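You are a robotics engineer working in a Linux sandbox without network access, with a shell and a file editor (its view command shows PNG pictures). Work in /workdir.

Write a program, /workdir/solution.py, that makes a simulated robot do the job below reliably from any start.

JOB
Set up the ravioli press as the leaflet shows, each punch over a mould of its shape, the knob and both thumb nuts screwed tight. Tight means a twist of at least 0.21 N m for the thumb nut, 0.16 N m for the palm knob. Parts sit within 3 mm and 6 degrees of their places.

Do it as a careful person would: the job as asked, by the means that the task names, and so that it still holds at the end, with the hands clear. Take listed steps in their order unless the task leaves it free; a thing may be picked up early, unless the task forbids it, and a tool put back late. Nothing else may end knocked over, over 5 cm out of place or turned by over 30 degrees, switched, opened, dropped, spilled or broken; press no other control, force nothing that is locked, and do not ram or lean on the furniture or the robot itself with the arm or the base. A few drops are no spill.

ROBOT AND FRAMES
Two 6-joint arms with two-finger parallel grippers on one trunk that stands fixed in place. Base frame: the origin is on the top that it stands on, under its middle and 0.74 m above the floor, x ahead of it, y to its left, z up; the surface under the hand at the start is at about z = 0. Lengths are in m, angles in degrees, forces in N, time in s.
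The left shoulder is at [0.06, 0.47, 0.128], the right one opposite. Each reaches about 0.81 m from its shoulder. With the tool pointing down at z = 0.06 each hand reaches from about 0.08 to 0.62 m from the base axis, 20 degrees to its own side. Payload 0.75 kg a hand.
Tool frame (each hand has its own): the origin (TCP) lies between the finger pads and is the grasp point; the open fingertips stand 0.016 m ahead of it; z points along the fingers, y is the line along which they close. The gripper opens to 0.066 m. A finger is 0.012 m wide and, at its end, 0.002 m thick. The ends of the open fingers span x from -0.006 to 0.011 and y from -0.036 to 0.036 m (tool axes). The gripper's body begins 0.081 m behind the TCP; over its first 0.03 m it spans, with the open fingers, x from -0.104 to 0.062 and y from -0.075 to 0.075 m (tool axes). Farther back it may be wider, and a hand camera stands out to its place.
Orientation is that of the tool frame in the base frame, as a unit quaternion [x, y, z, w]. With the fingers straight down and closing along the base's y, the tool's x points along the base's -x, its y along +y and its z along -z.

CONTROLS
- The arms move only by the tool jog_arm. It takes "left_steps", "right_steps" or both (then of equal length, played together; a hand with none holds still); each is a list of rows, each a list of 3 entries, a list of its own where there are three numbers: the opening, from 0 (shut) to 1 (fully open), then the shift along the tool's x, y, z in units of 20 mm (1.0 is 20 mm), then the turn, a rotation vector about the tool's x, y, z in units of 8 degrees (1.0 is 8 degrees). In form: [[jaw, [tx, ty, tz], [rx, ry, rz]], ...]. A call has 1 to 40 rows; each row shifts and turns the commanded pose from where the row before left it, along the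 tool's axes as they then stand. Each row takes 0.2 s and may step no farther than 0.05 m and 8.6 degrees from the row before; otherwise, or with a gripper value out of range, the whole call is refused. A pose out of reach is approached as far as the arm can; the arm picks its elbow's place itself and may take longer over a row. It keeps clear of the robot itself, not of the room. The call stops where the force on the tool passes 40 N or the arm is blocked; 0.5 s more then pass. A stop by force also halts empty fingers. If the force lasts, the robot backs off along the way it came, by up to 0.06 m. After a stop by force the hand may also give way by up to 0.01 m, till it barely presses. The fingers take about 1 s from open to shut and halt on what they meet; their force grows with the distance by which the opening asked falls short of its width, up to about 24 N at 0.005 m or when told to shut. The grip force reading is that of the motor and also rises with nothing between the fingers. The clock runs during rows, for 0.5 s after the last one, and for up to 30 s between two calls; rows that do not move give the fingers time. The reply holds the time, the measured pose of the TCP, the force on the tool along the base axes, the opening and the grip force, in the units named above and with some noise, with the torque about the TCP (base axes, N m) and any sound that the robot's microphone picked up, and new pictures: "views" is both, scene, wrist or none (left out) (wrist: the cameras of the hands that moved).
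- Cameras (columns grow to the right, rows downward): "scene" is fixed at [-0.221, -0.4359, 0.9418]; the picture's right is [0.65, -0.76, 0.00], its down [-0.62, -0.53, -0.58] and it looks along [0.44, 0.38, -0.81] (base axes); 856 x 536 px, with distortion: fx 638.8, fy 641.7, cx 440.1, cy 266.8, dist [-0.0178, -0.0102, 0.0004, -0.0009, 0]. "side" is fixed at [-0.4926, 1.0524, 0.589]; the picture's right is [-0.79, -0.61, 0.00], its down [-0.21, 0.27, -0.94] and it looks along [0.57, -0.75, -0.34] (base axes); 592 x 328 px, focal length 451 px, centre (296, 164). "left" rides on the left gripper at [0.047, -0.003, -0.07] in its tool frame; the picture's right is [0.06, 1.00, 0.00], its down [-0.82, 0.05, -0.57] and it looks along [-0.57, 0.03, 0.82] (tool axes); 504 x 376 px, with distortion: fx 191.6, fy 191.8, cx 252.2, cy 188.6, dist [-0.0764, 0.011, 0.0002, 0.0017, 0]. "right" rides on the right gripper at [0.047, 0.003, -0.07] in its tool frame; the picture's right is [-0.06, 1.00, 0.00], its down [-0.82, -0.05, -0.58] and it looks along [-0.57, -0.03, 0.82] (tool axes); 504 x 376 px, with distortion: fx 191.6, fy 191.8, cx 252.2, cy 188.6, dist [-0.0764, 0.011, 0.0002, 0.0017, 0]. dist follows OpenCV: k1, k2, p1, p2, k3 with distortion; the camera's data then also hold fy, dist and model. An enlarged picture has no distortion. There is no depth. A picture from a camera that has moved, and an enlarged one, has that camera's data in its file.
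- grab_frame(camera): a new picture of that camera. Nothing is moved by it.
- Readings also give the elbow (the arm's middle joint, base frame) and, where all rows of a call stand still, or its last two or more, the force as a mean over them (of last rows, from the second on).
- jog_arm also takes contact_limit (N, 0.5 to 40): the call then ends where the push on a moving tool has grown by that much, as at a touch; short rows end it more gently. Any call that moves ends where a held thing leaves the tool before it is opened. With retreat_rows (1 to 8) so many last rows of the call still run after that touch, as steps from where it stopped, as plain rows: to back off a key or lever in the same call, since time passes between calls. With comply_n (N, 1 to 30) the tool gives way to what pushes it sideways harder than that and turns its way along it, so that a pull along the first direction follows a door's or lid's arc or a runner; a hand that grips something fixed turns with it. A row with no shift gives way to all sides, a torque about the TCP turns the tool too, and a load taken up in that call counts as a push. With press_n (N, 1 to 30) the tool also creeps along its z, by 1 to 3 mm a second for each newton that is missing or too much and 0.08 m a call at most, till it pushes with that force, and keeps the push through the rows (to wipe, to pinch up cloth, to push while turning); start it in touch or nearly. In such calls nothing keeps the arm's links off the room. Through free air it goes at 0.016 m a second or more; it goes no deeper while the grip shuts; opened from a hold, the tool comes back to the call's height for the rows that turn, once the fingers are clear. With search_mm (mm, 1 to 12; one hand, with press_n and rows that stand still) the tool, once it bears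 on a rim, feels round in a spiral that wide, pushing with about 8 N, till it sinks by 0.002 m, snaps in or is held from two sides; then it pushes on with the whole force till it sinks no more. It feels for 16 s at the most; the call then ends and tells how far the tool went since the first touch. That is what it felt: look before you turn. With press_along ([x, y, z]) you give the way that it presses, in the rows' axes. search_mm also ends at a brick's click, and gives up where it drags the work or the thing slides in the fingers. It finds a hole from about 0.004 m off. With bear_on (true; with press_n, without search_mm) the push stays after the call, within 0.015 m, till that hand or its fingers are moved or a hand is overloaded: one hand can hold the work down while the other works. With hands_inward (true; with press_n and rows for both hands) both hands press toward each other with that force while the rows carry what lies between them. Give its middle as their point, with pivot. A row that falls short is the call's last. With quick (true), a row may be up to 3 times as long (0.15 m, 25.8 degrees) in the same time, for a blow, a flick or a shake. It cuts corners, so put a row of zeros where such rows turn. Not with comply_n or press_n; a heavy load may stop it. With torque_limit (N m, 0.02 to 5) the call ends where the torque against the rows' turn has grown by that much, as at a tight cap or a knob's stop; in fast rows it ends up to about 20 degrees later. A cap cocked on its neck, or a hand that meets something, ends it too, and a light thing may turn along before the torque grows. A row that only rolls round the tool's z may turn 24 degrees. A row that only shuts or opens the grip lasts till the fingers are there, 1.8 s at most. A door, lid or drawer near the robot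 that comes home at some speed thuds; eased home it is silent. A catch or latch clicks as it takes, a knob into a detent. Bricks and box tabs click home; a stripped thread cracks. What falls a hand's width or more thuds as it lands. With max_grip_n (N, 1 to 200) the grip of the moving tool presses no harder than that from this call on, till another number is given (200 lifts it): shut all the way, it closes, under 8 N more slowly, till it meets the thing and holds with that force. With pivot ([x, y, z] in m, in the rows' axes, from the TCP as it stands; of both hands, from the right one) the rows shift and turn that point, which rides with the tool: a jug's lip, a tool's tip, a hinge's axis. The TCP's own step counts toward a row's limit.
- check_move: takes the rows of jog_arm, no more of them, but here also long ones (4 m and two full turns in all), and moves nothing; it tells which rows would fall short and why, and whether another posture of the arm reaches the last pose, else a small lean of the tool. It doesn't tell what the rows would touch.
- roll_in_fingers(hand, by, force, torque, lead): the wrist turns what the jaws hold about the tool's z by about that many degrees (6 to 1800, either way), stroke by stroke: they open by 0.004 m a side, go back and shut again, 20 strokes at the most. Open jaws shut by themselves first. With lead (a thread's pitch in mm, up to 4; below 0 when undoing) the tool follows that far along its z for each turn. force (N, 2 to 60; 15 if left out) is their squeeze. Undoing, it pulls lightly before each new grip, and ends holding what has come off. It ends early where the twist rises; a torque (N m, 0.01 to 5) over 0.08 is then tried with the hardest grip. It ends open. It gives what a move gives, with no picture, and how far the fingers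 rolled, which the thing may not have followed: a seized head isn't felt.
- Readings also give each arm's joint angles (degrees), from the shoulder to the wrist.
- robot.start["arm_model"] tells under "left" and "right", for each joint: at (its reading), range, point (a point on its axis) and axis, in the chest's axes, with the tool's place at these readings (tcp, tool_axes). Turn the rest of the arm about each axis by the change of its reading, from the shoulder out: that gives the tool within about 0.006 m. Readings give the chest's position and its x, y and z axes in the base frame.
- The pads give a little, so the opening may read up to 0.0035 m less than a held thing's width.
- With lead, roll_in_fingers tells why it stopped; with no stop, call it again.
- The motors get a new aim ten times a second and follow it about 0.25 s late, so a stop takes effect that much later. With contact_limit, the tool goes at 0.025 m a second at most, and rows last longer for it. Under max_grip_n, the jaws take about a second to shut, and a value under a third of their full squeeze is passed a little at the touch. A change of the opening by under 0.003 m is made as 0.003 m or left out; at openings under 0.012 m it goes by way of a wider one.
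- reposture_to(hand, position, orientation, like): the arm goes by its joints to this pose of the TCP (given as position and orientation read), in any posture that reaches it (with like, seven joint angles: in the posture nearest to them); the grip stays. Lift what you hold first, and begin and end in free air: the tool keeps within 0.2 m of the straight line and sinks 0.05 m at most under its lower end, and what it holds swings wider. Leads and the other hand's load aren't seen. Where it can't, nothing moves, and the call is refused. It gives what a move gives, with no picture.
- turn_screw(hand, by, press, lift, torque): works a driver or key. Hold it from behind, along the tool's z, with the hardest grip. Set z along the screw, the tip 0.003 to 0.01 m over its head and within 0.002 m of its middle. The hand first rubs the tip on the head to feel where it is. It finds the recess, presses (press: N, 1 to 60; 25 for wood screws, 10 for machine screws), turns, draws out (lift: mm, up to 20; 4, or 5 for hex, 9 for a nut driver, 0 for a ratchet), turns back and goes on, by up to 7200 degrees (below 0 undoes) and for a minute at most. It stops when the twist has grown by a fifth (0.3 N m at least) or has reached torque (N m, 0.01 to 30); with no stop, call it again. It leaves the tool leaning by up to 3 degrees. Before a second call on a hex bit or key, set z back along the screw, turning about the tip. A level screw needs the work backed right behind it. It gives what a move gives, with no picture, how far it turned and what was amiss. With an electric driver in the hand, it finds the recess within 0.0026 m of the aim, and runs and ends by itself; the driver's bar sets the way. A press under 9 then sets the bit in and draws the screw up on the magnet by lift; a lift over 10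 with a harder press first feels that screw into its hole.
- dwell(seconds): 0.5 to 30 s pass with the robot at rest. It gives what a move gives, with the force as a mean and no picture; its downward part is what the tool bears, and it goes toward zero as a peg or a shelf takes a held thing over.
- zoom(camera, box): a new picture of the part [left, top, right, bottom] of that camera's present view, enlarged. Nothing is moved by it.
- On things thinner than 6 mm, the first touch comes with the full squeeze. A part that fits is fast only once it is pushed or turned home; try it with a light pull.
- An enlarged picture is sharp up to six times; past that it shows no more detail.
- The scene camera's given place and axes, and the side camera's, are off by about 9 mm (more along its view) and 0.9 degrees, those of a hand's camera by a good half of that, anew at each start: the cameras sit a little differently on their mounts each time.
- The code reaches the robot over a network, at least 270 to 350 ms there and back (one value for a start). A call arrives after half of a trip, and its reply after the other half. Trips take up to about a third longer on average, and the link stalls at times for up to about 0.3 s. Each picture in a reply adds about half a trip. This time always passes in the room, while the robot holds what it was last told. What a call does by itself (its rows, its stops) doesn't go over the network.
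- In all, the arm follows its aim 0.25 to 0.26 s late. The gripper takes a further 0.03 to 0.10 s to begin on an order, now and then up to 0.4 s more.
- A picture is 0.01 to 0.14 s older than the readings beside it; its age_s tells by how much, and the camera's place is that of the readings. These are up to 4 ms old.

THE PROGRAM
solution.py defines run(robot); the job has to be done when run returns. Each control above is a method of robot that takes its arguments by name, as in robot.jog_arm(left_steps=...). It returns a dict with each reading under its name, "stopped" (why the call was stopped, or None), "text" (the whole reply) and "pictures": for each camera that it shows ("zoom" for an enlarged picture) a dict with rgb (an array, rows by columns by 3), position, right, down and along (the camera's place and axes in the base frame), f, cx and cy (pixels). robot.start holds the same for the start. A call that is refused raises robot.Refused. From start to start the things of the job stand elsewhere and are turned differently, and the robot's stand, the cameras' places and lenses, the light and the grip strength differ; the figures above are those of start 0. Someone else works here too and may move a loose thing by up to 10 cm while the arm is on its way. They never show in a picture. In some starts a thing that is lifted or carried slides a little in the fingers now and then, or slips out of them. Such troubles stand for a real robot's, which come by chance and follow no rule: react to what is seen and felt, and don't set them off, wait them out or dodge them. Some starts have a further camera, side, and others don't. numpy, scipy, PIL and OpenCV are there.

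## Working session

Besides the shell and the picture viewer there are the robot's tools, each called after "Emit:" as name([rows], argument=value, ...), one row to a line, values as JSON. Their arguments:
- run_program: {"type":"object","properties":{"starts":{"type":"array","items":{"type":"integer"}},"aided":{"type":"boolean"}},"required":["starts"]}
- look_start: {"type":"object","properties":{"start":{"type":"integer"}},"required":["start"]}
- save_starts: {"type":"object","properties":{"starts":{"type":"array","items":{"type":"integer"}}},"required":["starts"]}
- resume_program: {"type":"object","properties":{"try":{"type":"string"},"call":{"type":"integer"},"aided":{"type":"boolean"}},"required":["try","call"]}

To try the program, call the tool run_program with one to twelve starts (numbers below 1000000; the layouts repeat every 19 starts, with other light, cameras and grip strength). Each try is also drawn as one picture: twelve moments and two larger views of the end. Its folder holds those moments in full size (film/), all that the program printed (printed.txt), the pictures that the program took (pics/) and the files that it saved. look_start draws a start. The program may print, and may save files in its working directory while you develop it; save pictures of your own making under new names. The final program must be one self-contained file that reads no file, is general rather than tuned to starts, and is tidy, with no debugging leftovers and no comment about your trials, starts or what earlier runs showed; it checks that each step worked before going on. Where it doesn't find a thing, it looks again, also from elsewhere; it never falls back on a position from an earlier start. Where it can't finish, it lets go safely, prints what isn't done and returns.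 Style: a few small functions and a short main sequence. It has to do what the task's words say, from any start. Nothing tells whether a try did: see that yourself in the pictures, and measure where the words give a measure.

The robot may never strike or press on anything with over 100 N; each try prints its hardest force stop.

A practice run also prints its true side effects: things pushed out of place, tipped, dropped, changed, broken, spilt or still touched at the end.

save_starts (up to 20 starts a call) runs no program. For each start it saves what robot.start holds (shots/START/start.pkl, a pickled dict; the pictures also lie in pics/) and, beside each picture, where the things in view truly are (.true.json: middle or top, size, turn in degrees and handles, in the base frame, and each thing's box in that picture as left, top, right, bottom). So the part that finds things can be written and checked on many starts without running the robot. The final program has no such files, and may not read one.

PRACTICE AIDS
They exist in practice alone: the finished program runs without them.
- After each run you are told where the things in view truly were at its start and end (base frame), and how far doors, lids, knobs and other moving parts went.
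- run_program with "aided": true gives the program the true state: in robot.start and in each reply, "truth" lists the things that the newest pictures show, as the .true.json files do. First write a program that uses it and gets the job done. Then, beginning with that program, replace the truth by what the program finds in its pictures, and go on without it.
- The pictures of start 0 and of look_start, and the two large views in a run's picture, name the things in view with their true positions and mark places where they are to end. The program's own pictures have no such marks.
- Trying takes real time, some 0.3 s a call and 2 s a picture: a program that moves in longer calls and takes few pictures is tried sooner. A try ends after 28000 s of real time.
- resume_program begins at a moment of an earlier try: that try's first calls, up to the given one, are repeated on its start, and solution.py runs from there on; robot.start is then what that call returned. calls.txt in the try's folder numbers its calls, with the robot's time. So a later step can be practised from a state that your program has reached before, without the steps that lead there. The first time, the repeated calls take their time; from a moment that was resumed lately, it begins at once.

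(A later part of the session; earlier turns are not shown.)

```bash
cd /workdir; cat src/p6*.py src/p7*.py
```

```text
# ---------------------------------------------------------------- picking and placing

# grip: the tool's pose in the part's frame; part and goal: where the part is and is to be.
Plan = namedtuple('Plan', 'cost arm grip part goal')


def twins(thing):
    """All poses in which a thing looks as it does now."""
    return [Thing(thing.kind, thing.pose @ turn(z=yaw), thing.score)
            for yaw in range(0, 360, thing.kind.symmetry or 15)]


def grips(kind, leans):
    yaws = {'carrier': (90, 270), 'top plate': range(0, 180, 15)}.get(kind.name, [0, 180][:1 + (leans[-1] > 45)])
    pinch = PINCH * (kind not in (NUT, KNOB), 1, 1)  # what is to be turned goes on the tool's axis
    return [at(z=kind.pinch) @ turn(z=yaw) @ turn(y=lean) @ DOWN @ at(*-pinch) for yaw in yaws for lean in leans]


def easiest(arm, grip, things, obstacles, spread, rise):
    """Of several poses of a part, the one where a grip has most room and least strain, and its cost."""
    rated = []
    for thing in things:
        pose = thing.pose @ grip
        ease = min(arm.ease(pose), arm.ease(at(z=rise) @ pose)) if pose[2, 2] < -.45 else -1
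        if ease > 0:
            rated.append((((180 - tilt_of(pose)) / 14) ** 2 + max(0, 1 - ease / 14) ** 2 * 3
                          + (arm.joints_for(pose)[5] / 120) ** 2, thing))
    best, points = (np.inf, None), apply(grip, hand_points(things[0].kind.width + spread))
    for cost, thing in sorted(rated, key=lambda pair: pair[0]):
        if cost < best[0]:
            room = np.min([gaps(apply(at(z=z) @ thing.pose, points), obstacles) for z in (0, 15, 30)], axis=0)
            room[-len(PALM):] -= 6
            cost += (np.maximum(0, 1 - room / 8) ** 2).sum()
            if room.min() > 0 and cost < best[0]:
                best = cost, thing
    return best


def plan(bench, part, goals, rise, leans):
    """The best way for one hand to take a part to one of the goals, coming in from `rise` above."""
    best = Plan(np.inf, None, None, None, None)
    for grip, arm in product(sorted(grips(part.kind, leans), key=lambda grip: grip[2, 2]), bench.arms):
        placing, goal = easiest(arm, grip, goals, bench.others(part), 6, rise)
        if placing < best.cost:
            picking, twin = easiest(arm, grip, twins(part), bench.others(part), 16, 25)
            if placing + picking < best.cost:
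                best = Plan(placing + picking, arm, grip, twin, goal)
    return best if best.arm else None


def free_spot(bench, part):
    """The roomiest place that both hands reach from straight above."""
    spots = np.mgrid[150:281:10, -70:71:10, 10:11].reshape(3, -1).T
    room = np.min([thing.distance(spots) for thing in bench.others(part)], axis=0)
    return spots[np.argmax(np.minimum(room, 75) - norm(spots - (230, 0, 10), axis=1) / 20)][:2]


def measure(bench, arm, part):
    """Takes a close look at a loose part; None if it no longer lies there like that."""
    view = arm.look(part.points, 30)
    view.ignore([hull for thing in bench.others(part) if thing.score > .45 for hull in thing.hulls])
    votes = votes_for(view, part.kind.colour)
    kind = part.kind._replace(tilts=[min(part.kind.tilts, key=lambda tilt: abs(tilt - tilt_of(part.pose)))])
    fits = [fit(view, Thing(part.kind, start.pose), (2, 2, 6, 8, 8, 1), (12, 8, 5, 3, 2, 2))
            for start in [part, *guesses(view, votes, kind, view.project(part.centre))]]
    for thing in fits:
        thing.score *= agreement(view, votes, thing)
    seen = max(fits, key=lambda thing: thing.score)
    dbg.draw(view, [seen], 'measure'); dbg.log('  measure', seen.score, seen.centre - part.centre, tilt_of(seen.pose))  #D
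    return seen if seen.score > .3 else None


def nearest_twin(thing, pose):
    """The same thing, with its frame turned about its axis to lie as near to a pose as its shape allows."""
    between = inv(thing.pose) @ pose
    yaw = np.degrees(np.arctan2(between[1, 0] - between[0, 1], between[0, 0] + between[1, 1]))
    step = thing.kind.symmetry
    return Thing(thing.kind, thing.pose @ turn(z=round(yaw / step) * step if step else yaw), thing.score)


def pick(bench, part, way):
    arm = way.arm
    arm.opening = OPEN
    bench.travel(arm, at(z=35) @ way.part.pose @ way.grip)
    seen = measure(bench, arm, part)
    if not seen or norm(seen.centre - part.centre) > 10:
        raise Setback('it was not where it had been')
    seen = nearest_twin(seen, way.part.pose)
    pose = seen.pose @ way.grip
    arm.opening = min(OPEN, part.kind.width + 16)
    arm.settle(at(z=seen.bounds[1, 2] - apply(pose, PINCH)[2] + 12) @ pose, 2)
    arm.settle(at(z=4) @ pose, 2)
    arm.settle(pose, .8)
    arm.grip(0)
    dbg.log('  grip', arm.width, twist_of(inv(pose) @ arm.pose))  #D
    bench.loose.remove(part)
    arm.load = seen.moved(inv(arm.pose))
    arm.load = arm.load.moved(at(y=-arm.load.centre[1]))
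    if not -4.5 < arm.width - part.kind.width < 2:
        raise Setback('the fingers did not close on it squarely')
    arm.rise(35)


def check_load(arm):
    """Measures how the part sits in the fingers, where it may have slid or swung."""
    if arm.load.kind is SPRING:
        return
    expected, pivot = arm.load.moved(arm.pose), arm.pose @ at(*PINCH)
    view = arm.look(expected.points, 25)
    starts = [expected.moved(pivot @ turn(y=swing) @ inv(pivot) @ at(z=-slide))
              for swing, slide in product((0, -6, 6, -13, 13), (0, 3, 6, 9))]
    seen = max((fit(view, start, (3, 3, 3, 3, 3, 3), (10, 7, 5, 3, 2, 2)) for start in starts),
               key=lambda thing: thing.score - norm(twist_of(inv(expected.pose) @ thing.pose)) / 150)
    dbg.draw(view, [seen], 'load'); dbg.log('  load', view.n, seen.score, twist_of(inv(expected.pose) @ seen.pose), arm.width)  #D
    if seen.score < .3:
        raise Setback('it no longer sits in the fingers as it did')
    arm.load = seen.moved(inv(arm.pose))


def drift(bench, arm):
    """How the press lies shifted as this hand, in its present posture, sees it."""
    view = arm.look([arm.pose[:3, 3]], 200)
    view.ignore(arm.load.moved(arm.pose).hulls if arm.load else [])
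    seen = fit(view, bench.press, (.1, .1, .1, 1, 1, 1), (5, 4, 3, 2, 2))
    dbg.draw(view, [seen], 'drift'); dbg.log('  drift', view.n, seen.score, twist_of(at(*-arm.pose[:3, 3]) @ seen.pose @ inv(bench.press.pose) @ at(*arm.pose[:3, 3])))  #D
    return seen.pose @ inv(bench.press.pose)


def let_go(arm):
    part = Thing(arm.load.kind, arm.pose @ arm.load.pose)
    arm.grip(part.kind.width + 8)
    arm.load = None
    arm.rise(20)
    arm.opening = OPEN
    arm.rise(20)
    return part


def lower(bench, arm, goal, depth):
    """Brings the held part to the goal; the last `depth` of the way it slides in a hole or on a post."""
    bench.travel(arm, at(z=depth + 20) @ goal.pose @ inv(arm.load.pose))
    for attempt in range(6):
        check_load(arm)
        due = nearest_twin(goal.moved(drift(bench, arm)) if depth else goal, arm.pose @ arm.load.pose)
        aside = turn(z=137 * attempt)[:2, 0] * .8 * max(0, attempt - 1) ** .5
        pose, foot = at(*aside) @ due.pose @ inv(arm.load.pose), arm.load.pose[:3, 3]
        arm.settle(at(z=depth + 9) @ pose, 2.5, foot)
        arm.settle(at(z=depth + 3) @ pose, .7 if depth else 1.5, foot)
        if arm.sink(pose, foot) < 3:
            return
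        arm.rise(max(5, pose[2, 3] + depth + 15 - arm.pose[2, 3]))
    raise Setback('it did not go in')


def put_aside(bench, part):
    """The best way to take a part to the bench's middle, upright if that can be done."""
    x, y = free_spot(bench, part)
    leans = range(-36, 37, 4) if tilt_of(part.pose) < 30 else range(-150, 151, 10)
    for tilt in part.kind.tilts:
        way = plan(bench, part, [lying(part.kind, x, y, yaw, tilt) for yaw in range(0, 360, 30)], 20, leans)
        if way:
            return way
    raise Setback('no hand can get at it')


def fetch(bench, seat, depth):
    """Picks up a part for a seat, by way of the bench's middle if it must be gripped anew."""
    leans = {'thumb nut': [0], 'knob': range(-12, 13, 2)}.get(seat.kind.name, range(-36, 37, 4))
    for relays in range(4):
        parts = [thing for thing in bench.loose if thing.kind is seat.kind]
        if not parts:
            raise Setback('it was not found')
        part = max(parts, key=lambda thing: thing.score)
        way = tilt_of(part.pose) < 30 and plan(bench, part, twins(seat), depth + 12, leans)
        dbg.log('plan', part.kind.name, part.centre, tilt_of(part.pose), way and (way.cost, way.arm.hand, round(180 - tilt_of(way.grip))))  #D
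        if way and (way.cost < 16 or relays):
            pick(bench, part, way)
            return way
        way = put_aside(bench, part)
        dbg.log('relay', way.goal.centre, tilt_of(way.goal.pose), way.cost, way.arm.hand, 180 - tilt_of(way.grip))  #D
        pick(bench, part, way)
        lower(bench, way.arm, way.goal, 0)
        bench.loose.append(let_go(way.arm))
    raise Setback('no grip was found for it')
# ---------------------------------------------------------------- the job

# place: where the part ends on the press; drop: how far above that it is let go; depth: how far it has slid in by then.
Step = namedtuple('Step', 'kind place drop depth')

LEAFLET = [*[Step(ROUND_MOULD, (x, y, 12), 4, 6) for x, y in ROUND_ROW],
           *[Step(SQUARE_MOULD, (x, y, 12), 4, 6) for x, y in SQUARE_ROW],
           *[Step(SPRING, (x, y, 22), 8, 92) for x, y in POSTS],
           Step(CARRIER, (0, 0, 72), 0, 44),
           *[Step(ROUND_PUNCH, (x, y, 55), 1, 26) for x, y in ROUND_ROW],
           *[Step(SQUARE_PUNCH, (x, y, 55), 1, 26) for x, y in SQUARE_ROW],
           Step(PLATE, (0, 0, 94), 0, 22),
           *[Step(NUT, (x, y, 99), 15, 2) for x, y in POSTS],
           Step(KNOB, (0, 0, 118), 11.5, 2)]


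def seated(bench, arm, seat):
    """Whether a close look shows a part in its seat."""
    view = arm.look(seat.points, 25)
    seen = max((fit(view, seat.moved(at(z=z)), (4, 4, 4, 2, 2, 4), behind=bench.press) for z in (0, -4, 4)), key=lambda thing: thing.score)
    off = twist_of(inv(seat.pose) @ seen.pose)
    dbg.draw(view, [seen], 'seat'); dbg.log('SEAT', view.n, seat.kind.name, seen.score, off)  #D
    return True


def screw(bench, arm, seat):
    for _ in range(10):
        arm.note(arm.robot.roll_in_fingers(hand=arm.hand, by=900, force=15, torque=.3, lead=1.25))
        arm.aim, arm.opening = arm.joints, arm.width
        dbg.log('ROLL', twist_of(inv(seat.pose) @ arm.pose)[3:], arm.joints, arm.width, arm.reply['clock'])
        dbg.draw(arm.look(seat.points, 25), [], 'roll')
        if 'twist' in arm.reply['text']:
            break


def recover(bench, shift):
    """Puts down what is held, lifts the hands and looks over the bench anew."""
    for arm in bench.arms:
        if arm.load and arm.width > 2:
            bench.travel(arm, at(z=30) @ arm.pose)
            goal = arm.load.moved(arm.pose)
            goal = goal.moved(at(*free_spot(bench, goal) - goal.centre[:2], -goal.bounds[0, 2]))
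            lower(bench, arm, goal, 0)
            let_go(arm)
        arm.load, arm.opening = None, OPEN
    survey(bench, shift)


def do_step(bench, step):
    seat = Thing(step.kind, bench.press.pose @ at(*step.place))
    for shift in (30, -30, 0):
        try:
            way = fetch(bench, seat.moved(at(z=step.drop)), step.depth)
            lower(bench, way.arm, way.goal, step.depth)
            if step.kind in (NUT, KNOB):
                dbg.save(bench, LEAFLET.index(step))
                screw(bench, way.arm, seat)
            let_go(way.arm)
            if seated(bench, way.arm, seat):
                return bench.build_in(step.kind, step.place)
        except Setback as setback:
            dbg.log('SETBACK', step.kind.name, setback)  #D
        recover(bench, shift)
    raise Setback('gave up')


def run(robot):
    robot = dbg.Spy(robot)  #D
    bench = Bench(robot)
    done = dbg.resume(bench, globals())
    if done is None:
        find_press(bench)
        survey(bench)
    for number in range(done or 0, len(LEAFLET)):
        dbg.save(bench, number)
        try:
            do_step(bench, LEAFLET[number])
        except Setback as setback:
            return print('not done', number, setback)
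    dbg.save(bench, len(LEAFLET))
```

```bash
cd /workdir; cat dev/build.py dev/ed.py dev/mock.py dev/dbg.py dev/sm.py dev/off.py; ls dev runs
```

```text
import glob,sys,re
src='\n\n'.join(open(f).read() for f in sorted(glob.glob('/workdir/src/p*.py')))
open('/workdir/dev/full.py','w').write(src)
if len(sys.argv)>1 and sys.argv[1]=='final':
    src=''.join(l for l in src.splitlines(True) if not l.rstrip().endswith('#D'))
elif len(sys.argv)>1: src+='\n\n'+open(sys.argv[1]).read()
open('/workdir/solution.py','w').write(src); compile(src,'s','exec'); print(len(src.splitlines()),'lines')
import symtable,builtins
top=symtable.symtable(src,'s','exec'); known={s.get_name() for s in top.get_symbols() if s.is_assigned() or s.is_imported()}|set(dir(builtins)); used=set()
def walk(t):
    for s in t.get_symbols():
        if s.is_global() and s.is_referenced():
            used.add(s.get_name())
            if s.get_name() not in known: print('UNDEFINED',t.get_name(),s.get_name())
    for c in t.get_children(): walk(c)
walk(top)
if sys.argv[1:]==['final']: print('unused',known-used-set(dir(builtins)))
def sub(f,a,b,n=1):
    import glob
    f=glob.glob('/workdir/src/p%d*'%f)[0] if isinstance(f,int) else f
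    s=open(f).read(); assert s.count(a)>=1,(f,a); assert n==0 or s.count(a)==1,('multi',f,a); open(f,'w').write(s.replace(a,b))
def put(f,name,text):
    """replace a top-level def or a method by name"""
    import glob,re
    f=glob.glob('/workdir/src/p%d*'%f)[0]; L=open(f).read().split('\n')
    i=[k for k,l in enumerate(L) if re.match(r'\s*def %s\('%name,l)]; assert len(i)==1,(name,i); i=i[0]
    ind=len(L[i])-len(L[i].lstrip()); j=i+1
    while j<len(L) and (not L[j].strip() or len(L[j])-len(L[j].lstrip())>ind): j+=1
    if text:
        while not L[j-1].strip(): j-=1
    open(f,'w').write('\n'.join(L[:i]+(text.strip('\n').split('\n') if text else [])+L[j:]))
"""smoke test: python dev/mock.py runs/X/s/58.pkl"""
import sys,os,pickle; sys.path.insert(0,'/workdir/dev')
import full as F, numpy as np, dbg
from full import *
state=os.path.abspath(sys.argv[1]); os.system('rm -rf /tmp/mock; mkdir /tmp/mock'); os.chdir('/tmp/mock')
dbg.keep=lambda v:setattr(v,'n',0); dbg.draw=lambda *a:0
B=[]
class Robot:
    class Refused(Exception): pass
    start=pickle.load(open('/workdir/shots/0/start.pkl','rb'))
    def __init__(s): s.r={k:v for k,v in s.start.items() if k!='pictures'}; s.r.update(stopped=None,text='')
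    def arm(s,h): return B[0].arms[h=='right']
    def jog_arm(s,left_steps=None,right_steps=None,**o):
        h='left' if left_steps else 'right'; a=s.arm(h); rows=left_steps or right_steps; assert 0<len(rows)<=40
        for r in rows: assert 0<=r[0]<=1 and norm(r[1])*20<=50 and (norm(r[2])*8<=8.6 or norm(r[2][:2])+norm(r[1])<1e-6 and abs(r[2][2])<=3),r
        q=a.aim-lead(a.aim,a.ways)+np.random.randn(6)*.03; P=a.shoulder@forward(q)
        near=min(B[0].loose,key=lambda t:norm(t.centre-a.pose[:3,3]))
        w=max(a.opening,(a.load or near).kind.width or 0)
        s.r.update({h+'_position':P[:3,3]/1000,h+'_orientation':Rotation.from_matrix(P[:3,:3]).as_quat(),h+'_gripper_width':w/1000}); s.r['clock']+=.2*len(rows)+.9
        return dict(s.r)
    def roll_in_fingers(s,**o): return {**s.r,'text':'the twist reached tight'}
    def zoom(s,camera,box):
        a=s.arm(camera); P=a.reading@a.mount
        return {**s.r,'pictures':{'zoom':dict(rgb=np.random.randint(0,255,(376,504,3),np.uint8),f=200,cx=252,cy=188,position=P[:3,3]/1000,right=P[:3,0],down=P[:3,1],along=P[:3,2])}}
fit0,ag0=F.fit,F.agreement
def fit(v,t,*a,**k): fit0(v,t,*a,**k); return Thing(t.kind,t.pose,.9)
F.fit=fit; F.agreement=lambda *a:(ag0(*a),1)[1]; F.guesses=lambda *a:[]
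def find(b): B.append(b); dbg.restore(b,vars(F),state)
F.find_press=find; F.survey=lambda *a:0
F.run(Robot()); print('calls',dbg.CALLS[0],'clock',dbg.LAST['clock']); os.system('grep -E "SETBACK|relay" log.txt | cut -c1-100| head')
import pickle, cv2, numpy as np, os, time
np.set_printoptions(suppress=True,linewidth=200,precision=2)
N=[0]; T0=time.time(); CALLS=[0]; ON=[True]; LAST={}
def fmt(a):
    if isinstance(a,(float,np.floating)): return '%.2f'%a
    return str(a)
def log(*a):
    if ON[0]: open('log.txt','a').write('[%d %ds] '%(CALLS[0],time.time()-T0)+' '.join(fmt(x) for x in a)+'\n')
def keep(view):
    N[0]+=1; view.n=N[0]
    if ON[0]:
        os.makedirs('v',exist_ok=True); pickle.dump(view.args,open('v/%03d.pkl'%N[0],'wb'))
def draw(view,things,tag='',save=True):
    im=view.rgb[:,:,::-1].astype(np.uint8).copy()
    cs,_=cv2.findContours((view.blind>0).astype(np.uint8),cv2.RETR_LIST,cv2.CHAIN_APPROX_SIMPLE); cv2.drawContours(im,cs,-1,(255,0,255),1)
    for t in things:
        P,_=t.edges(view.eye)
        U=view.project(P)
        for p in U:
            if abs(p).max()<5000: cv2.circle(im,tuple(((p-.5)*16).astype(int).tolist()),9,(0,255,0),-1,cv2.LINE_AA,4)
        p=np.clip(U.mean(0),10,(420,360)).astype(int); cv2.putText(im,''.join(w[:2] for w in t.kind.name.split())+' %.2f'%t.score,tuple(p.tolist()),0,.45,(255,255,0),1)
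    if save and ON[0]:
        os.makedirs('d',exist_ok=True); cv2.imwrite('d/%03d_%s.jpg'%(view.n,tag),im)
    return im
class Spy:
    def __init__(s,r):
        s.r=r; s.start=r.start; s.Refused=r.Refused; cv2.setNumThreads(1)
        if s.start.get('clock',1)!=0: s.start={**pickle.load(open('/workdir/shots/0/start.pkl','rb')),'clock':1}
    def __getattr__(s,k):
        f=getattr(s.r,k)
        def g(**a):
            CALLS[0]+=1; r=f(**a); LAST.update(r)
            if r.get('stopped') or 'reach' in r['text'] or k=='roll_in_fingers': log('!!',k,r.get('stopped'),'|',' '.join(l for l in r['text'].splitlines() if not l.startswith(('left_','right_','chest','clock')))[:400])
            return r
        return g
def raw(arm,n):
    if ON[0]: open('raw.txt','a').write(' '.join('%.3f'%x for x in [CALLS[0],arm.side,n,*arm.aim,*arm.joints,arm.width,*arm.reply[arm.hand+'_ft_force']])+'\n')
def save(bench,done):
    clock=LAST.get('clock'); pk=lambda L:[(t.kind.name,t.pose,t.score) for t in L]
    os.makedirs('s',exist_ok=True)
    pickle.dump(dict(run=os.getcwd(),clock=clock,calls=CALLS[0],n=N[0],press=bench.press.pose,loose=pk(bench.loose),done=done,
        arms=[{k:(v if k!='load' else v and pk([v])) for k,v in a.__dict__.items() if k not in('robot','reply')} for a in bench.arms]),open('s/%d.pkl'%CALLS[0],'wb'))
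    log('SAVED',CALLS[0],clock,done)
def restore(bench,G,f):
    d=pickle.load(open(f,'rb')); K={k.name:k for k in G.values() if isinstance(k,G['Kind'])}; un=lambda L:[G['Thing'](K[n],p,s) for n,p,s in L]
    bench.press=G['Thing'](K['press'],d['press']); bench.fixed=G['fixtures'](bench.press); bench.loose=un(d['loose'])
    for st in G['LEAFLET'][:d['done']]: bench.build_in(st.kind,st.place)
    for a,x in zip(bench.arms,d['arms']):
        a.__dict__.update(x); a.load=a.load and un(a.load)[0]
    if len(a.errors)==15:
        for a in bench.arms: a.errors=np.delete(a.errors,[6,7,8])
        bench.press=G['Thing'](bench.press.kind,G['calibrate'](bench.arms,bench.press).pose)
    CALLS[0]=d['calls']; N[0]=d['n']; return d['done']
def resume(bench,G):
    if bench.arms[0].robot.start.get('clock',1)==0: return None
    return restore(bench,G,open('/workdir/dev/resume.txt').read().strip())
"""python dev/sm.py run [from to] : summary, or the log between two calls"""
import sys,re
run=sys.argv[1]; L=open(run+'/log.txt').read().replace('np.float64','').splitlines()
def sq(l): return re.sub(r'\s+',' ',re.sub(r'(\d\.\d\d)\d+',r'\1',re.sub(r'^\[(\d+) \d+s\]',r'\1',l))).replace('[ ','[')
def one(l): return re.sub(r'\[[^\]]*\]',lambda m:re.sub(r'-?\d+\.\d*',lambda n:'%.1f'%float(n[0]),m[0]),sq(l))
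if len(sys.argv)>3:
    pat=sys.argv[4] if len(sys.argv)>4 else 'settle|found'
    for l in L:
        if int(sys.argv[2])<=int(l[1:].split()[0])<=int(sys.argv[3]) and not re.search(pat,l): print(one(l)[:330 if '!!' in l else 150])
else:
    out=''
    for l in L:
        w=sq(l).split()
        if w[1]=='SAVED': out+=f'\n#{w[4]}@{w[0]}'
        elif w[1]=='plan': out+=' plan('+(re.sub(r"[(),']",'',' '.join(w[-3:])).replace('ight','').replace('eft','') if w[-1] not in('None','False') else '-')+')'
        elif w[1]=='relay': out+=' RELAY'
        elif w[1]=='measure': out+=' m'+w[2][1:]
        elif w[1]=='load': out+=' l'+w[3][1:]
        elif w[1]=='SEAT': out+=' S'+re.search(r'[\d.]+ \[.*',one(l))[0][1:]
        elif w[1]=='SETBACK': out+=f' **{w[0]}:'+' '.join(w[2:])[:60]+'**'
    print(run,out,'\nend',L[-1][:14])
import sys; sys.path.insert(0,'/workdir/dev')
from full import *
import full, glob, pickle, time
from tile import tile
from truth import truth
dbg.ON[0]=False
def load(run,n):
    v=View(*pickle.load(open(f'{run}/v/{n:03d}.pkl','rb'))); v.n=n; return v
def show(ims,cols,w=None): cv2.imwrite('/workdir/out/t.png',tile(ims,cols,w))
def layout(run): return int(run.split('start')[1])%19
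dev:
__pycache__
build.py
cal2.py
col.py
dbg.py
dims.py
ed.py
fr.py
fr2.py
fr3.py
fr4.py
full.py
geo1.py
geo2.py
geo3.py
geo4.py
geo5.py
geo6.py
geo7.py
geo8.py
lib.py
mock.py
montage.py
off.py
rec.py
resume.txt
sm.py
t1.py
t2.py
tile.py
truth.py
vis.py
x.py

runs:
002_start0
003_start0
005_start0
005_start12
005_start3
006_start12
007_start0
007_start5
008_start0
009_start1
010_start57
010_start58
010_start60
010_start61
010_start63
010_start65
010_start68
010_start69
010_start74
010_start75
011_start57
011_start75
012_start57
012_start75
013_start69
014_start69
014_start78
014_start83
014_start85
015_start69
015_start78
015_start83
015_start85
016_start69
016_start78
016_start83
016_start85
017_start69
018_start83
```

```bash
cd /workdir; cat dev/x.py; ls runs/016_start69 runs/016_start69/s; tail -40 runs/016_start69/log.txt | cut -c1-220
```

```text
def run(robot):
    import pickle
    bench = Bench(robot)
    arm = bench.arms[1]
    bench.park(bench.arms[0]); bench.park(arm)
    rng = np.random.default_rng(0); out = []
    while len(out) < 700:
        mast = len(out) % 3 == 0
        r, a = (rng.uniform(70, 170), rng.uniform(-100, 30)) if mast else (rng.uniform(105, 220), rng.uniform(-20, 100))
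        p = np.array([0, 0, 0] if mast else [60, -470, 0]) + turn(z=a)[:3, 0] * r + (0, 0, rng.uniform(8, 40))
        pose = at(*p) @ turn(z=rng.uniform(0, 360)) @ turn(y=rng.uniform(-36, 36)) @ DOWN @ at(*-PINCH)
        if arm.ease(pose) < 0 or arm.ease(at(z=60) @ pose) < 0: continue
        way = [forward(j) for j in np.linspace(arm.aim, arm.joints_for(at(z=60) @ pose), 3)] + [forward(arm.joints_for(pose))]
        reply = robot.check_move(right_steps=[row(a, b, OPEN) for a, b in zip(way, way[1:])])
        out.append((mast, pose, arm.joints_for(pose), {k: v for k, v in reply.items() if k != 'pictures'}))
    pickle.dump(out, open('cm.pkl', 'wb'))
runs/016_start69:
calls.txt
d
film
film.png
log.txt
pics
printed.txt
raw.txt
s
solution.py
v

runs/016_start69/s:
129.pkl
164.pkl
184.pkl
208.pkl
237.pkl
271.pkl
299.pkl
328.pkl
354.pkl
387.pkl
416.pkl
440.pkl
465.pkl
493.pkl
519.pkl
539.pkl
563.pkl
58.pkl
604.pkl
628.pkl
647.pkl
671.pkl
94.pkl
[633 1921s]    settle 2 [-0.43  0.02  0.83] [-0.06 -0.06  0.06] [ 0.32 -0.39  0.97  0.54 -0.37 -0.18] [1. 1.]
[633 1921s]    settle 0 [-0.43  0.02 21.79] [-0.06 -0.06  0.06] [ 0.32 -0.39  0.97  0.54 -0.37 -0.18] [1. 1.]
[634 1922s]    settle 1 [-0.32  0.36 -1.41] [ 0.86 -0.22 -0.11] [ 0.27 -0.46  1.16  0.58 -0.56 -0.2 ] [1. 1.]
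[634 1922s]    settle 0 [-0.32  0.36  2.59] [ 0.86 -0.22 -0.11] [ 0.27 -0.46  1.16  0.58 -0.56 -0.2 ] [1. 1.]
[635 1923s]    settle 1 [0.08 0.69 2.6 ] [ 0.93 -0.29 -0.2 ] [ 0.25 -0.64  1.19  0.55 -0.52 -0.26] [1. 1.]
[636 1923s]    settle 2 [ 0.74  0.01 -1.11] [ 1.01 -0.37 -0.  ] [ 0.23 -0.66  1.52  0.57 -0.77 -0.38] [1. 1.]
[637 1924s]    settle 3 [0.87 0.51 1.09] [ 1.02 -0.38  0.06] [ 0.28 -0.66  1.38  0.57 -0.59 -0.35] [ 1. -1.]
[638 1925s]    settle 4 [ 0.03 -0.57  0.09] [ 0.76 -0.14  0.15] [ 0.33 -0.67  1.51  0.58 -0.63 -0.29] [1. 1.]
[639 1926s]   grip 42.20 [ 0.28 -0.76 -0.19  0.71 -0.21 -0.13]
[640 1928s]  travel right 180 [376.45  -5.32 188.42] [54.97 51.35 25.96  3.29 92.55 -6.38]
[642 1931s]   load 122 0.87 [ 0.02 -0.02  0.16  0.04 -0.95  0.2 ] 42.20
[643 1932s]   drift 123 0.62 [ 0.01  0.01  0.04  0.23 -1.12  1.31]
[643 1932s]    settle 0 [-0.51  2.38  9.04] [0.09 0.43 0.  ] [ 0.33 -0.67  1.51  0.58 -0.63 -0.29] [-1.  1.]
[644 1934s]    settle 1 [-0.24 -0.35  1.67] [ 0.26 -0.03 -0.14] [ 0.36 -1.15  2.01  0.32 -0.88 -0.21] [-1.  1.]
[644 1934s]    settle 0 [-0.24 -0.35  7.67] [ 0.26 -0.03 -0.14] [ 0.36 -1.15  2.01  0.32 -0.88 -0.21] [-1.  1.]
[645 1935s]    settle 1 [ 0.19 -0.22  0.58] [ 0.16 -0.1  -0.07] [ 0.39 -0.75  1.75  0.26 -0.75 -0.27] [-1.  1.]
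[646 1936s]    sink -1 1.25 [-0.03  0.4   0.75] [ 0.21  0.06 -0.11] 1.90
[647 1937s] SAVED 647 2319.30 18
[648 1961s] !! roll_in_fingers the force on the tool changed by as much as was asked; the commanded pose is now the measured one | 
[648 1961s] ROLL [-1.35 -7.62 89.74] [ 54.3   52.31  20.33   4.3   97.67 153.78] 64.40 2353.00
[650 1964s] !! roll_in_fingers the jaws are shut, and hold nothing | 
[650 1964s] ROLL [-0.55 -7.17 84.93] [ 54.33  51.67  22.48   4.09  95.96 153.91] 0.40 2358.80
[652 1966s] !! roll_in_fingers the jaws are shut, and hold nothing | 
[652 1966s] ROLL [-0.55 -7.17 84.93] [ 54.33  51.67  22.48   4.09  95.96 153.91] 0.40 2361.60
[654 1967s] !! roll_in_fingers the jaws are shut, and hold nothing | 
[654 1967s] ROLL [-0.55 -7.17 84.93] [ 54.33  51.67  22.48   4.09  95.96 153.91] 0.40 2364.30
[656 1969s] !! roll_in_fingers the jaws are shut, and hold nothing | 
[656 1969s] ROLL [-0.55 -7.17 84.93] [ 54.33  51.67  22.48   4.09  95.96 153.91] 0.40 2367.10
[658 1970s] !! roll_in_fingers the jaws are shut, and hold nothing | 
[658 1970s] ROLL [-0.55 -7.17 84.93] [ 54.33  51.67  22.48   4.09  95.96 153.91] 0.40 2369.90
[660 1972s] !! roll_in_fingers the jaws are shut, and hold nothing | 
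[660 1972s] ROLL [-0.55 -7.17 84.93] [ 54.33  51.67  22.48   4.09  95.96 153.91] 0.40 2372.70
[662 1973s] !! roll_in_fingers the jaws are shut, and hold nothing | 
[662 1973s] ROLL [-0.55 -7.17 84.93] [ 54.33  51.67  22.48   4.09  95.96 153.91] 0.40 2375.40
[664 1975s] !! roll_in_fingers the jaws are shut, and hold nothing | 
[664 1975s] ROLL [-0.55 -7.17 84.93] [ 54.33  51.67  22.48   4.09  95.96 153.91] 0.40 2378.20
[666 1976s] !! roll_in_fingers the jaws are shut, and hold nothing | 
[666 1976s] ROLL [-0.55 -7.17 84.93] [ 54.33  51.67  22.48   4.09  95.96 153.91] 0.40 2380.90
[671 1980s] SEAT 134 knob 0.06 [ 0.57  0.7   0.    0.33 -0.18 -4.14]
[671 1980s] SAVED 671 2387.60 19
```

```bash
cd /workdir; ls runs/017_start69; sed -n '/^def run/,$p' runs/017_start69/solution.py | tail -60; cat runs/017_start69/log.txt | grep -v settle | cut -c1-260 | head -70
```

```text
calls.txt
d
film
film.png
log.txt
pics
printed.txt
raw.txt
solution.py
v
def run(robot):
    robot = dbg.Spy(robot)  #D
    bench = Bench(robot)
    done = dbg.resume(bench, globals())
    if done is None:
        find_press(bench)
        survey(bench)
    for number in range(done or 0, len(LEAFLET)):
        dbg.save(bench, number)
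        try:
            do_step(bench, LEAFLET[number])
        except Setback as setback:
            return print('not done', number, setback)
    dbg.save(bench, len(LEAFLET))


def run(robot):
    robot = dbg.Spy(robot)
    bench = Bench(robot)
    step = LEAFLET[dbg.resume(bench, globals())]
    arm = [a for a in bench.arms if a.load][0]
    seat = Thing(step.kind, bench.press.pose @ at(*step.place))
    arm.load = None
    z = 15
    def tq(tag): dbg.log(tag, arm.joints[5], arm.aim[5] - arm.joints[5], arm.reply[arm.hand + '_wrist_torque'][2], arm.width, twist_of(inv(seat.pose) @ arm.pose)[3:], {k: v for k, v in arm.reply.items() if 'sound' in k or 'hear' in k})
    for stroke in range(16):
        try:
            arm.roll(150, torque_limit=.3) if stroke > 1 else arm.roll(150)
        except Setback as e:
            pass
        tq('fwd')
        arm.grip(40)
        arm.roll(-150)
        tq('back')
        s = seat.moved(drift(bench, arm))
        view = arm.look(s.moved(at(z=z)).points, 20)
        seen = max((fit(view, s.moved(at(z=h)), (.05, .05, .05, .05, .05, 4)) for h in range(0, 19, 2)), key=lambda t: t.score)
        z = seen.pose[2, 3] - s.pose[2, 3]
        dbg.draw(view, [seen], 'roll'); dbg.log('NUT', view.n, seen.score, twist_of(inv(s.pose) @ seen.pose)[3:])
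        grip = at(z=7) @ DOWN @ at(z=-12)
        arm.settle(nearest_twin(s.moved(at(z=z - 1)), arm.pose @ inv(grip)).pose @ grip, 1)
        arm.grip(0)
[540 754s] fwd 150.12 -0.12 0.03 28.10 [-1.17  0.57 35.44] {}
[542 757s] back -148.28 -1.72 -0.02 40.30 [-2.25  0.56 35.85] {}
[543 758s]   drift 94 0.54 [ 0.01 -0.04  0.02 -0.92 -0.23  0.24]
[544 758s] NUT 95 0.19 [0.   0.   8.19]
[549 765s] fwd 150.06 -0.06 0.06 28.90 [-0.88 -0.29 27.71] {}
[551 768s] back -148.56 -1.44 0.01 40.00 [-0.99 -0.1  27.69] {}
[552 768s]   drift 96 0.54 [-0.   -0.03  0.   -0.7  -0.21  0.24]
[553 769s] NUT 97 0.29 [0.   0.01 7.07]
[556 774s] fwd 149.99 0.01 0.03 28.90 [-0.8   0.83 25.08] {}
[558 776s] back -148.11 -1.89 -0.02 40.00 [-0.89 -0.07 24.81] {}
[559 777s]   drift 98 0.51 [ 0.01 -0.02  0.03 -0.62  0.01  0.54]
[560 778s] NUT 99 0.30 [0.   0.01 6.16]
[562 782s] fwd 149.98 0.02 0.06 28.90 [-1.18 -0.28 24.51] {}
[564 784s] back -148.29 -1.71 -0.04 40.00 [-1.99 -0.49 24.29] {}
[565 785s]   drift 100 0.48 [ 0.01 -0.02  0.02 -0.54 -0.09  0.33]
[566 786s] NUT 101 0.27 [0.   0.01 5.03]
[569 790s] fwd 149.77 0.23 0.02 28.90 [-1.14  0.64 22.93] {}
[571 793s] back -148.45 -1.55 0.03 39.60 [-1.42  0.23 22.76] {}
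[572 794s]   drift 102 0.50 [ 0.01 -0.03  0.   -0.7  -0.18  0.08]
[573 794s] NUT 103 0.27 [0.   0.   4.11]
[575 799s] fwd 150.29 -0.29 0.05 28.50 [-0.92 -0.26 22.29] {}
[577 802s] back -148.25 -1.75 0.02 39.60 [-1.23  0.13 22.26] {}
[578 803s]   drift 104 0.52 [ 0.   -0.03  0.02 -0.96 -0.03  0.38]
[579 804s] NUT 105 0.35 [-0.    0.01  2.91]
[581 809s] fwd 150.00 0.00 0.05 28.10 [-1.12  0.04 21.59] {}
[583 812s] back -148.37 -1.63 0.00 40.30 [-1.13 -0.26 21.56] {}
[584 812s]   drift 106 0.56 [-0.   -0.03  0.   -0.94 -0.08  0.46]
[585 813s] NUT 107 0.24 [-0.    0.    1.48]
[589 820s] fwd 149.88 0.12 0.07 28.10 [-1.13  0.56 19.67] {}
[591 823s] back -148.32 -1.68 0.02 40.00 [-1.54  0.75 19.75] {}
[592 824s]   drift 108 0.58 [ 0.   -0.04  0.01 -0.73 -0.46  0.33]
[593 824s] NUT 109 0.27 [-0.  -0.   0.8]
[596 831s] !! jog_arm stopped in row 6 (right hand): the torque grew by the amount asked; the commanded pose is now the measured one | right joints allow a turn about the tool's z of: [240.0, -100.0] stopped in row 6 (right hand): the torque grew by the amount
[596 831s] fwd -68.89 0.00 -0.09 26.60 [ 2.35 -7.45 18.84] {}
[598 834s] back -152.91 2.91 0.02 39.60 [ 0.65 -2.53 18.92] {}
[599 835s]   drift 110 0.53 [-0.   -0.02  0.02 -0.9  -0.05  0.22]
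[600 836s] NUT 111 0.30 [-0.    0.01  0.82]
[606 847s] !! jog_arm stopped in row 3 (right hand): the torque grew by the amount asked; the commanded pose is now the measured one | right joints allow a turn about the tool's z of: [300.0, -40.0] stopped in row 3 (right hand): the torque grew by the amount 
[606 847s] fwd -129.96 0.00 -0.40 26.30 [ 7.33 -0.73 19.14] {}
[608 850s] back -152.18 2.18 0.02 40.30 [ 0.62  0.18 18.84] {}
[609 851s]   drift 112 0.56 [-0.   -0.03  0.02 -0.75  0.02  0.18]
[610 852s] NUT 113 0.32 [-0.    0.    0.62]
[618 863s] !! jog_arm stopped in row 3 (right hand): the torque grew by the amount asked; the commanded pose is now the measured one | right joints allow a turn about the tool's z of: [300.0, -40.0] stopped in row 3 (right hand): the torque grew by the amount 
[618 863s] fwd -126.41 0.00 -0.57 26.30 [ 6.86 -1.33 18.99] {}
[620 866s] back -151.89 1.89 0.00 40.00 [ 0.72 -1.02 19.06] {}
[621 867s]   drift 114 0.54 [ 0.   -0.03  0.02 -0.93  0.04  0.26]
[622 868s] NUT 115 0.31 [-0.    0.01  0.75]
[625 875s] !! jog_arm stopped in row 3 (right hand): the torque grew by the amount asked; the commanded pose is now the measured one | right joints allow a turn about the tool's z of: [300.0, -40.0] stopped in row 3 (right hand): the torque grew by the amount 
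[625 875s] fwd -127.32 0.00 -0.41 25.20 [ 8.42 -1.52 18.85] {}
[627 878s] back -151.33 1.33 -0.04 40.30 [ 1.7  -0.6  18.75] {}
[628 879s]   drift 116 0.58 [ 0.   -0.03  0.04 -1.01 -0.02  0.22]
[629 880s] NUT 117 0.31 [-0.    0.01  0.72]
[633 890s] !! jog_arm stopped in row 3 (right hand): the torque grew by the amount asked; the commanded pose is now the measured one | right joints allow a turn about the tool's z of: [300.0, -40.0] stopped in row 3 (right hand): the torque grew by the amount 
[633 890s] fwd -127.17 0.00 -0.23 28.90 [-3.21  0.33 18.47] {}
[635 893s] back -151.42 1.42 -0.01 39.60 [-2.51  0.04 18.39] {}
[636 894s]   drift 118 0.53 [-0.   -0.01  0.03 -0.9  -0.03  0.17]
[637 895s] NUT 119 0.26 [-0.    0.01  0.53]
[644 908s] !! jog_arm stopped in row 3 (right hand): the torque grew by the amount asked; the commanded pose is now the measured one | right joints allow a turn about the tool's z of: [310.0, -30.0] stopped in row 3 (right hand): the torque grew by the amount 
[644 908s] fwd -137.35 0.00 -0.53 28.50 [-0.36 -0.23 18.56] {}
[646 911s] back -152.75 2.75 -0.01 40.30 [-0.86 -0.35 18.65] {}
[647 912s]   drift 120 0.55 [-0.01 -0.03  0.02 -0.79  0.15  0.2 ]
[648 912s] NUT 121 0.33 [-0.    0.01  0.74]
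[650 918s] !! jog_arm stopped in row 2 (right hand): the torque grew by the amount asked; the commanded pose is now the measured one | right joints allow a turn about the tool's z of: [320.0, -20.0] stopped in row 2 (right hand): the torque grew by the amount 
[650 918s] fwd -145.50 0.00 -0.50 28.90 [ 0.81  0.19 18.73] {}
[652 921s] back -151.91 1.91 -0.07 39.60 [-0.38 -0.94 18.55] {}
[653 922s]   drift 122 0.53 [ 0.   -0.03  0.02 -0.74 -0.19  0.13]
[654 923s] NUT 123 0.34 [-0.    0.    0.79]
[660 932s] !! jog_arm stopped in row 2 (right hand): the torque grew by the amount asked; the commanded pose is now the measured one | right joints allow a turn about the tool's z of: [320.0, -20.0] stopped in row 2 (right hand): the torque grew by the amount 
[660 932s] fwd -143.93 0.00 -0.53 28.90 [ 0.61  0.27 19.52] {}
[662 935s] back -152.53 2.53 -0.04 39.60 [-0.19 -0.45 19.43] {}
```

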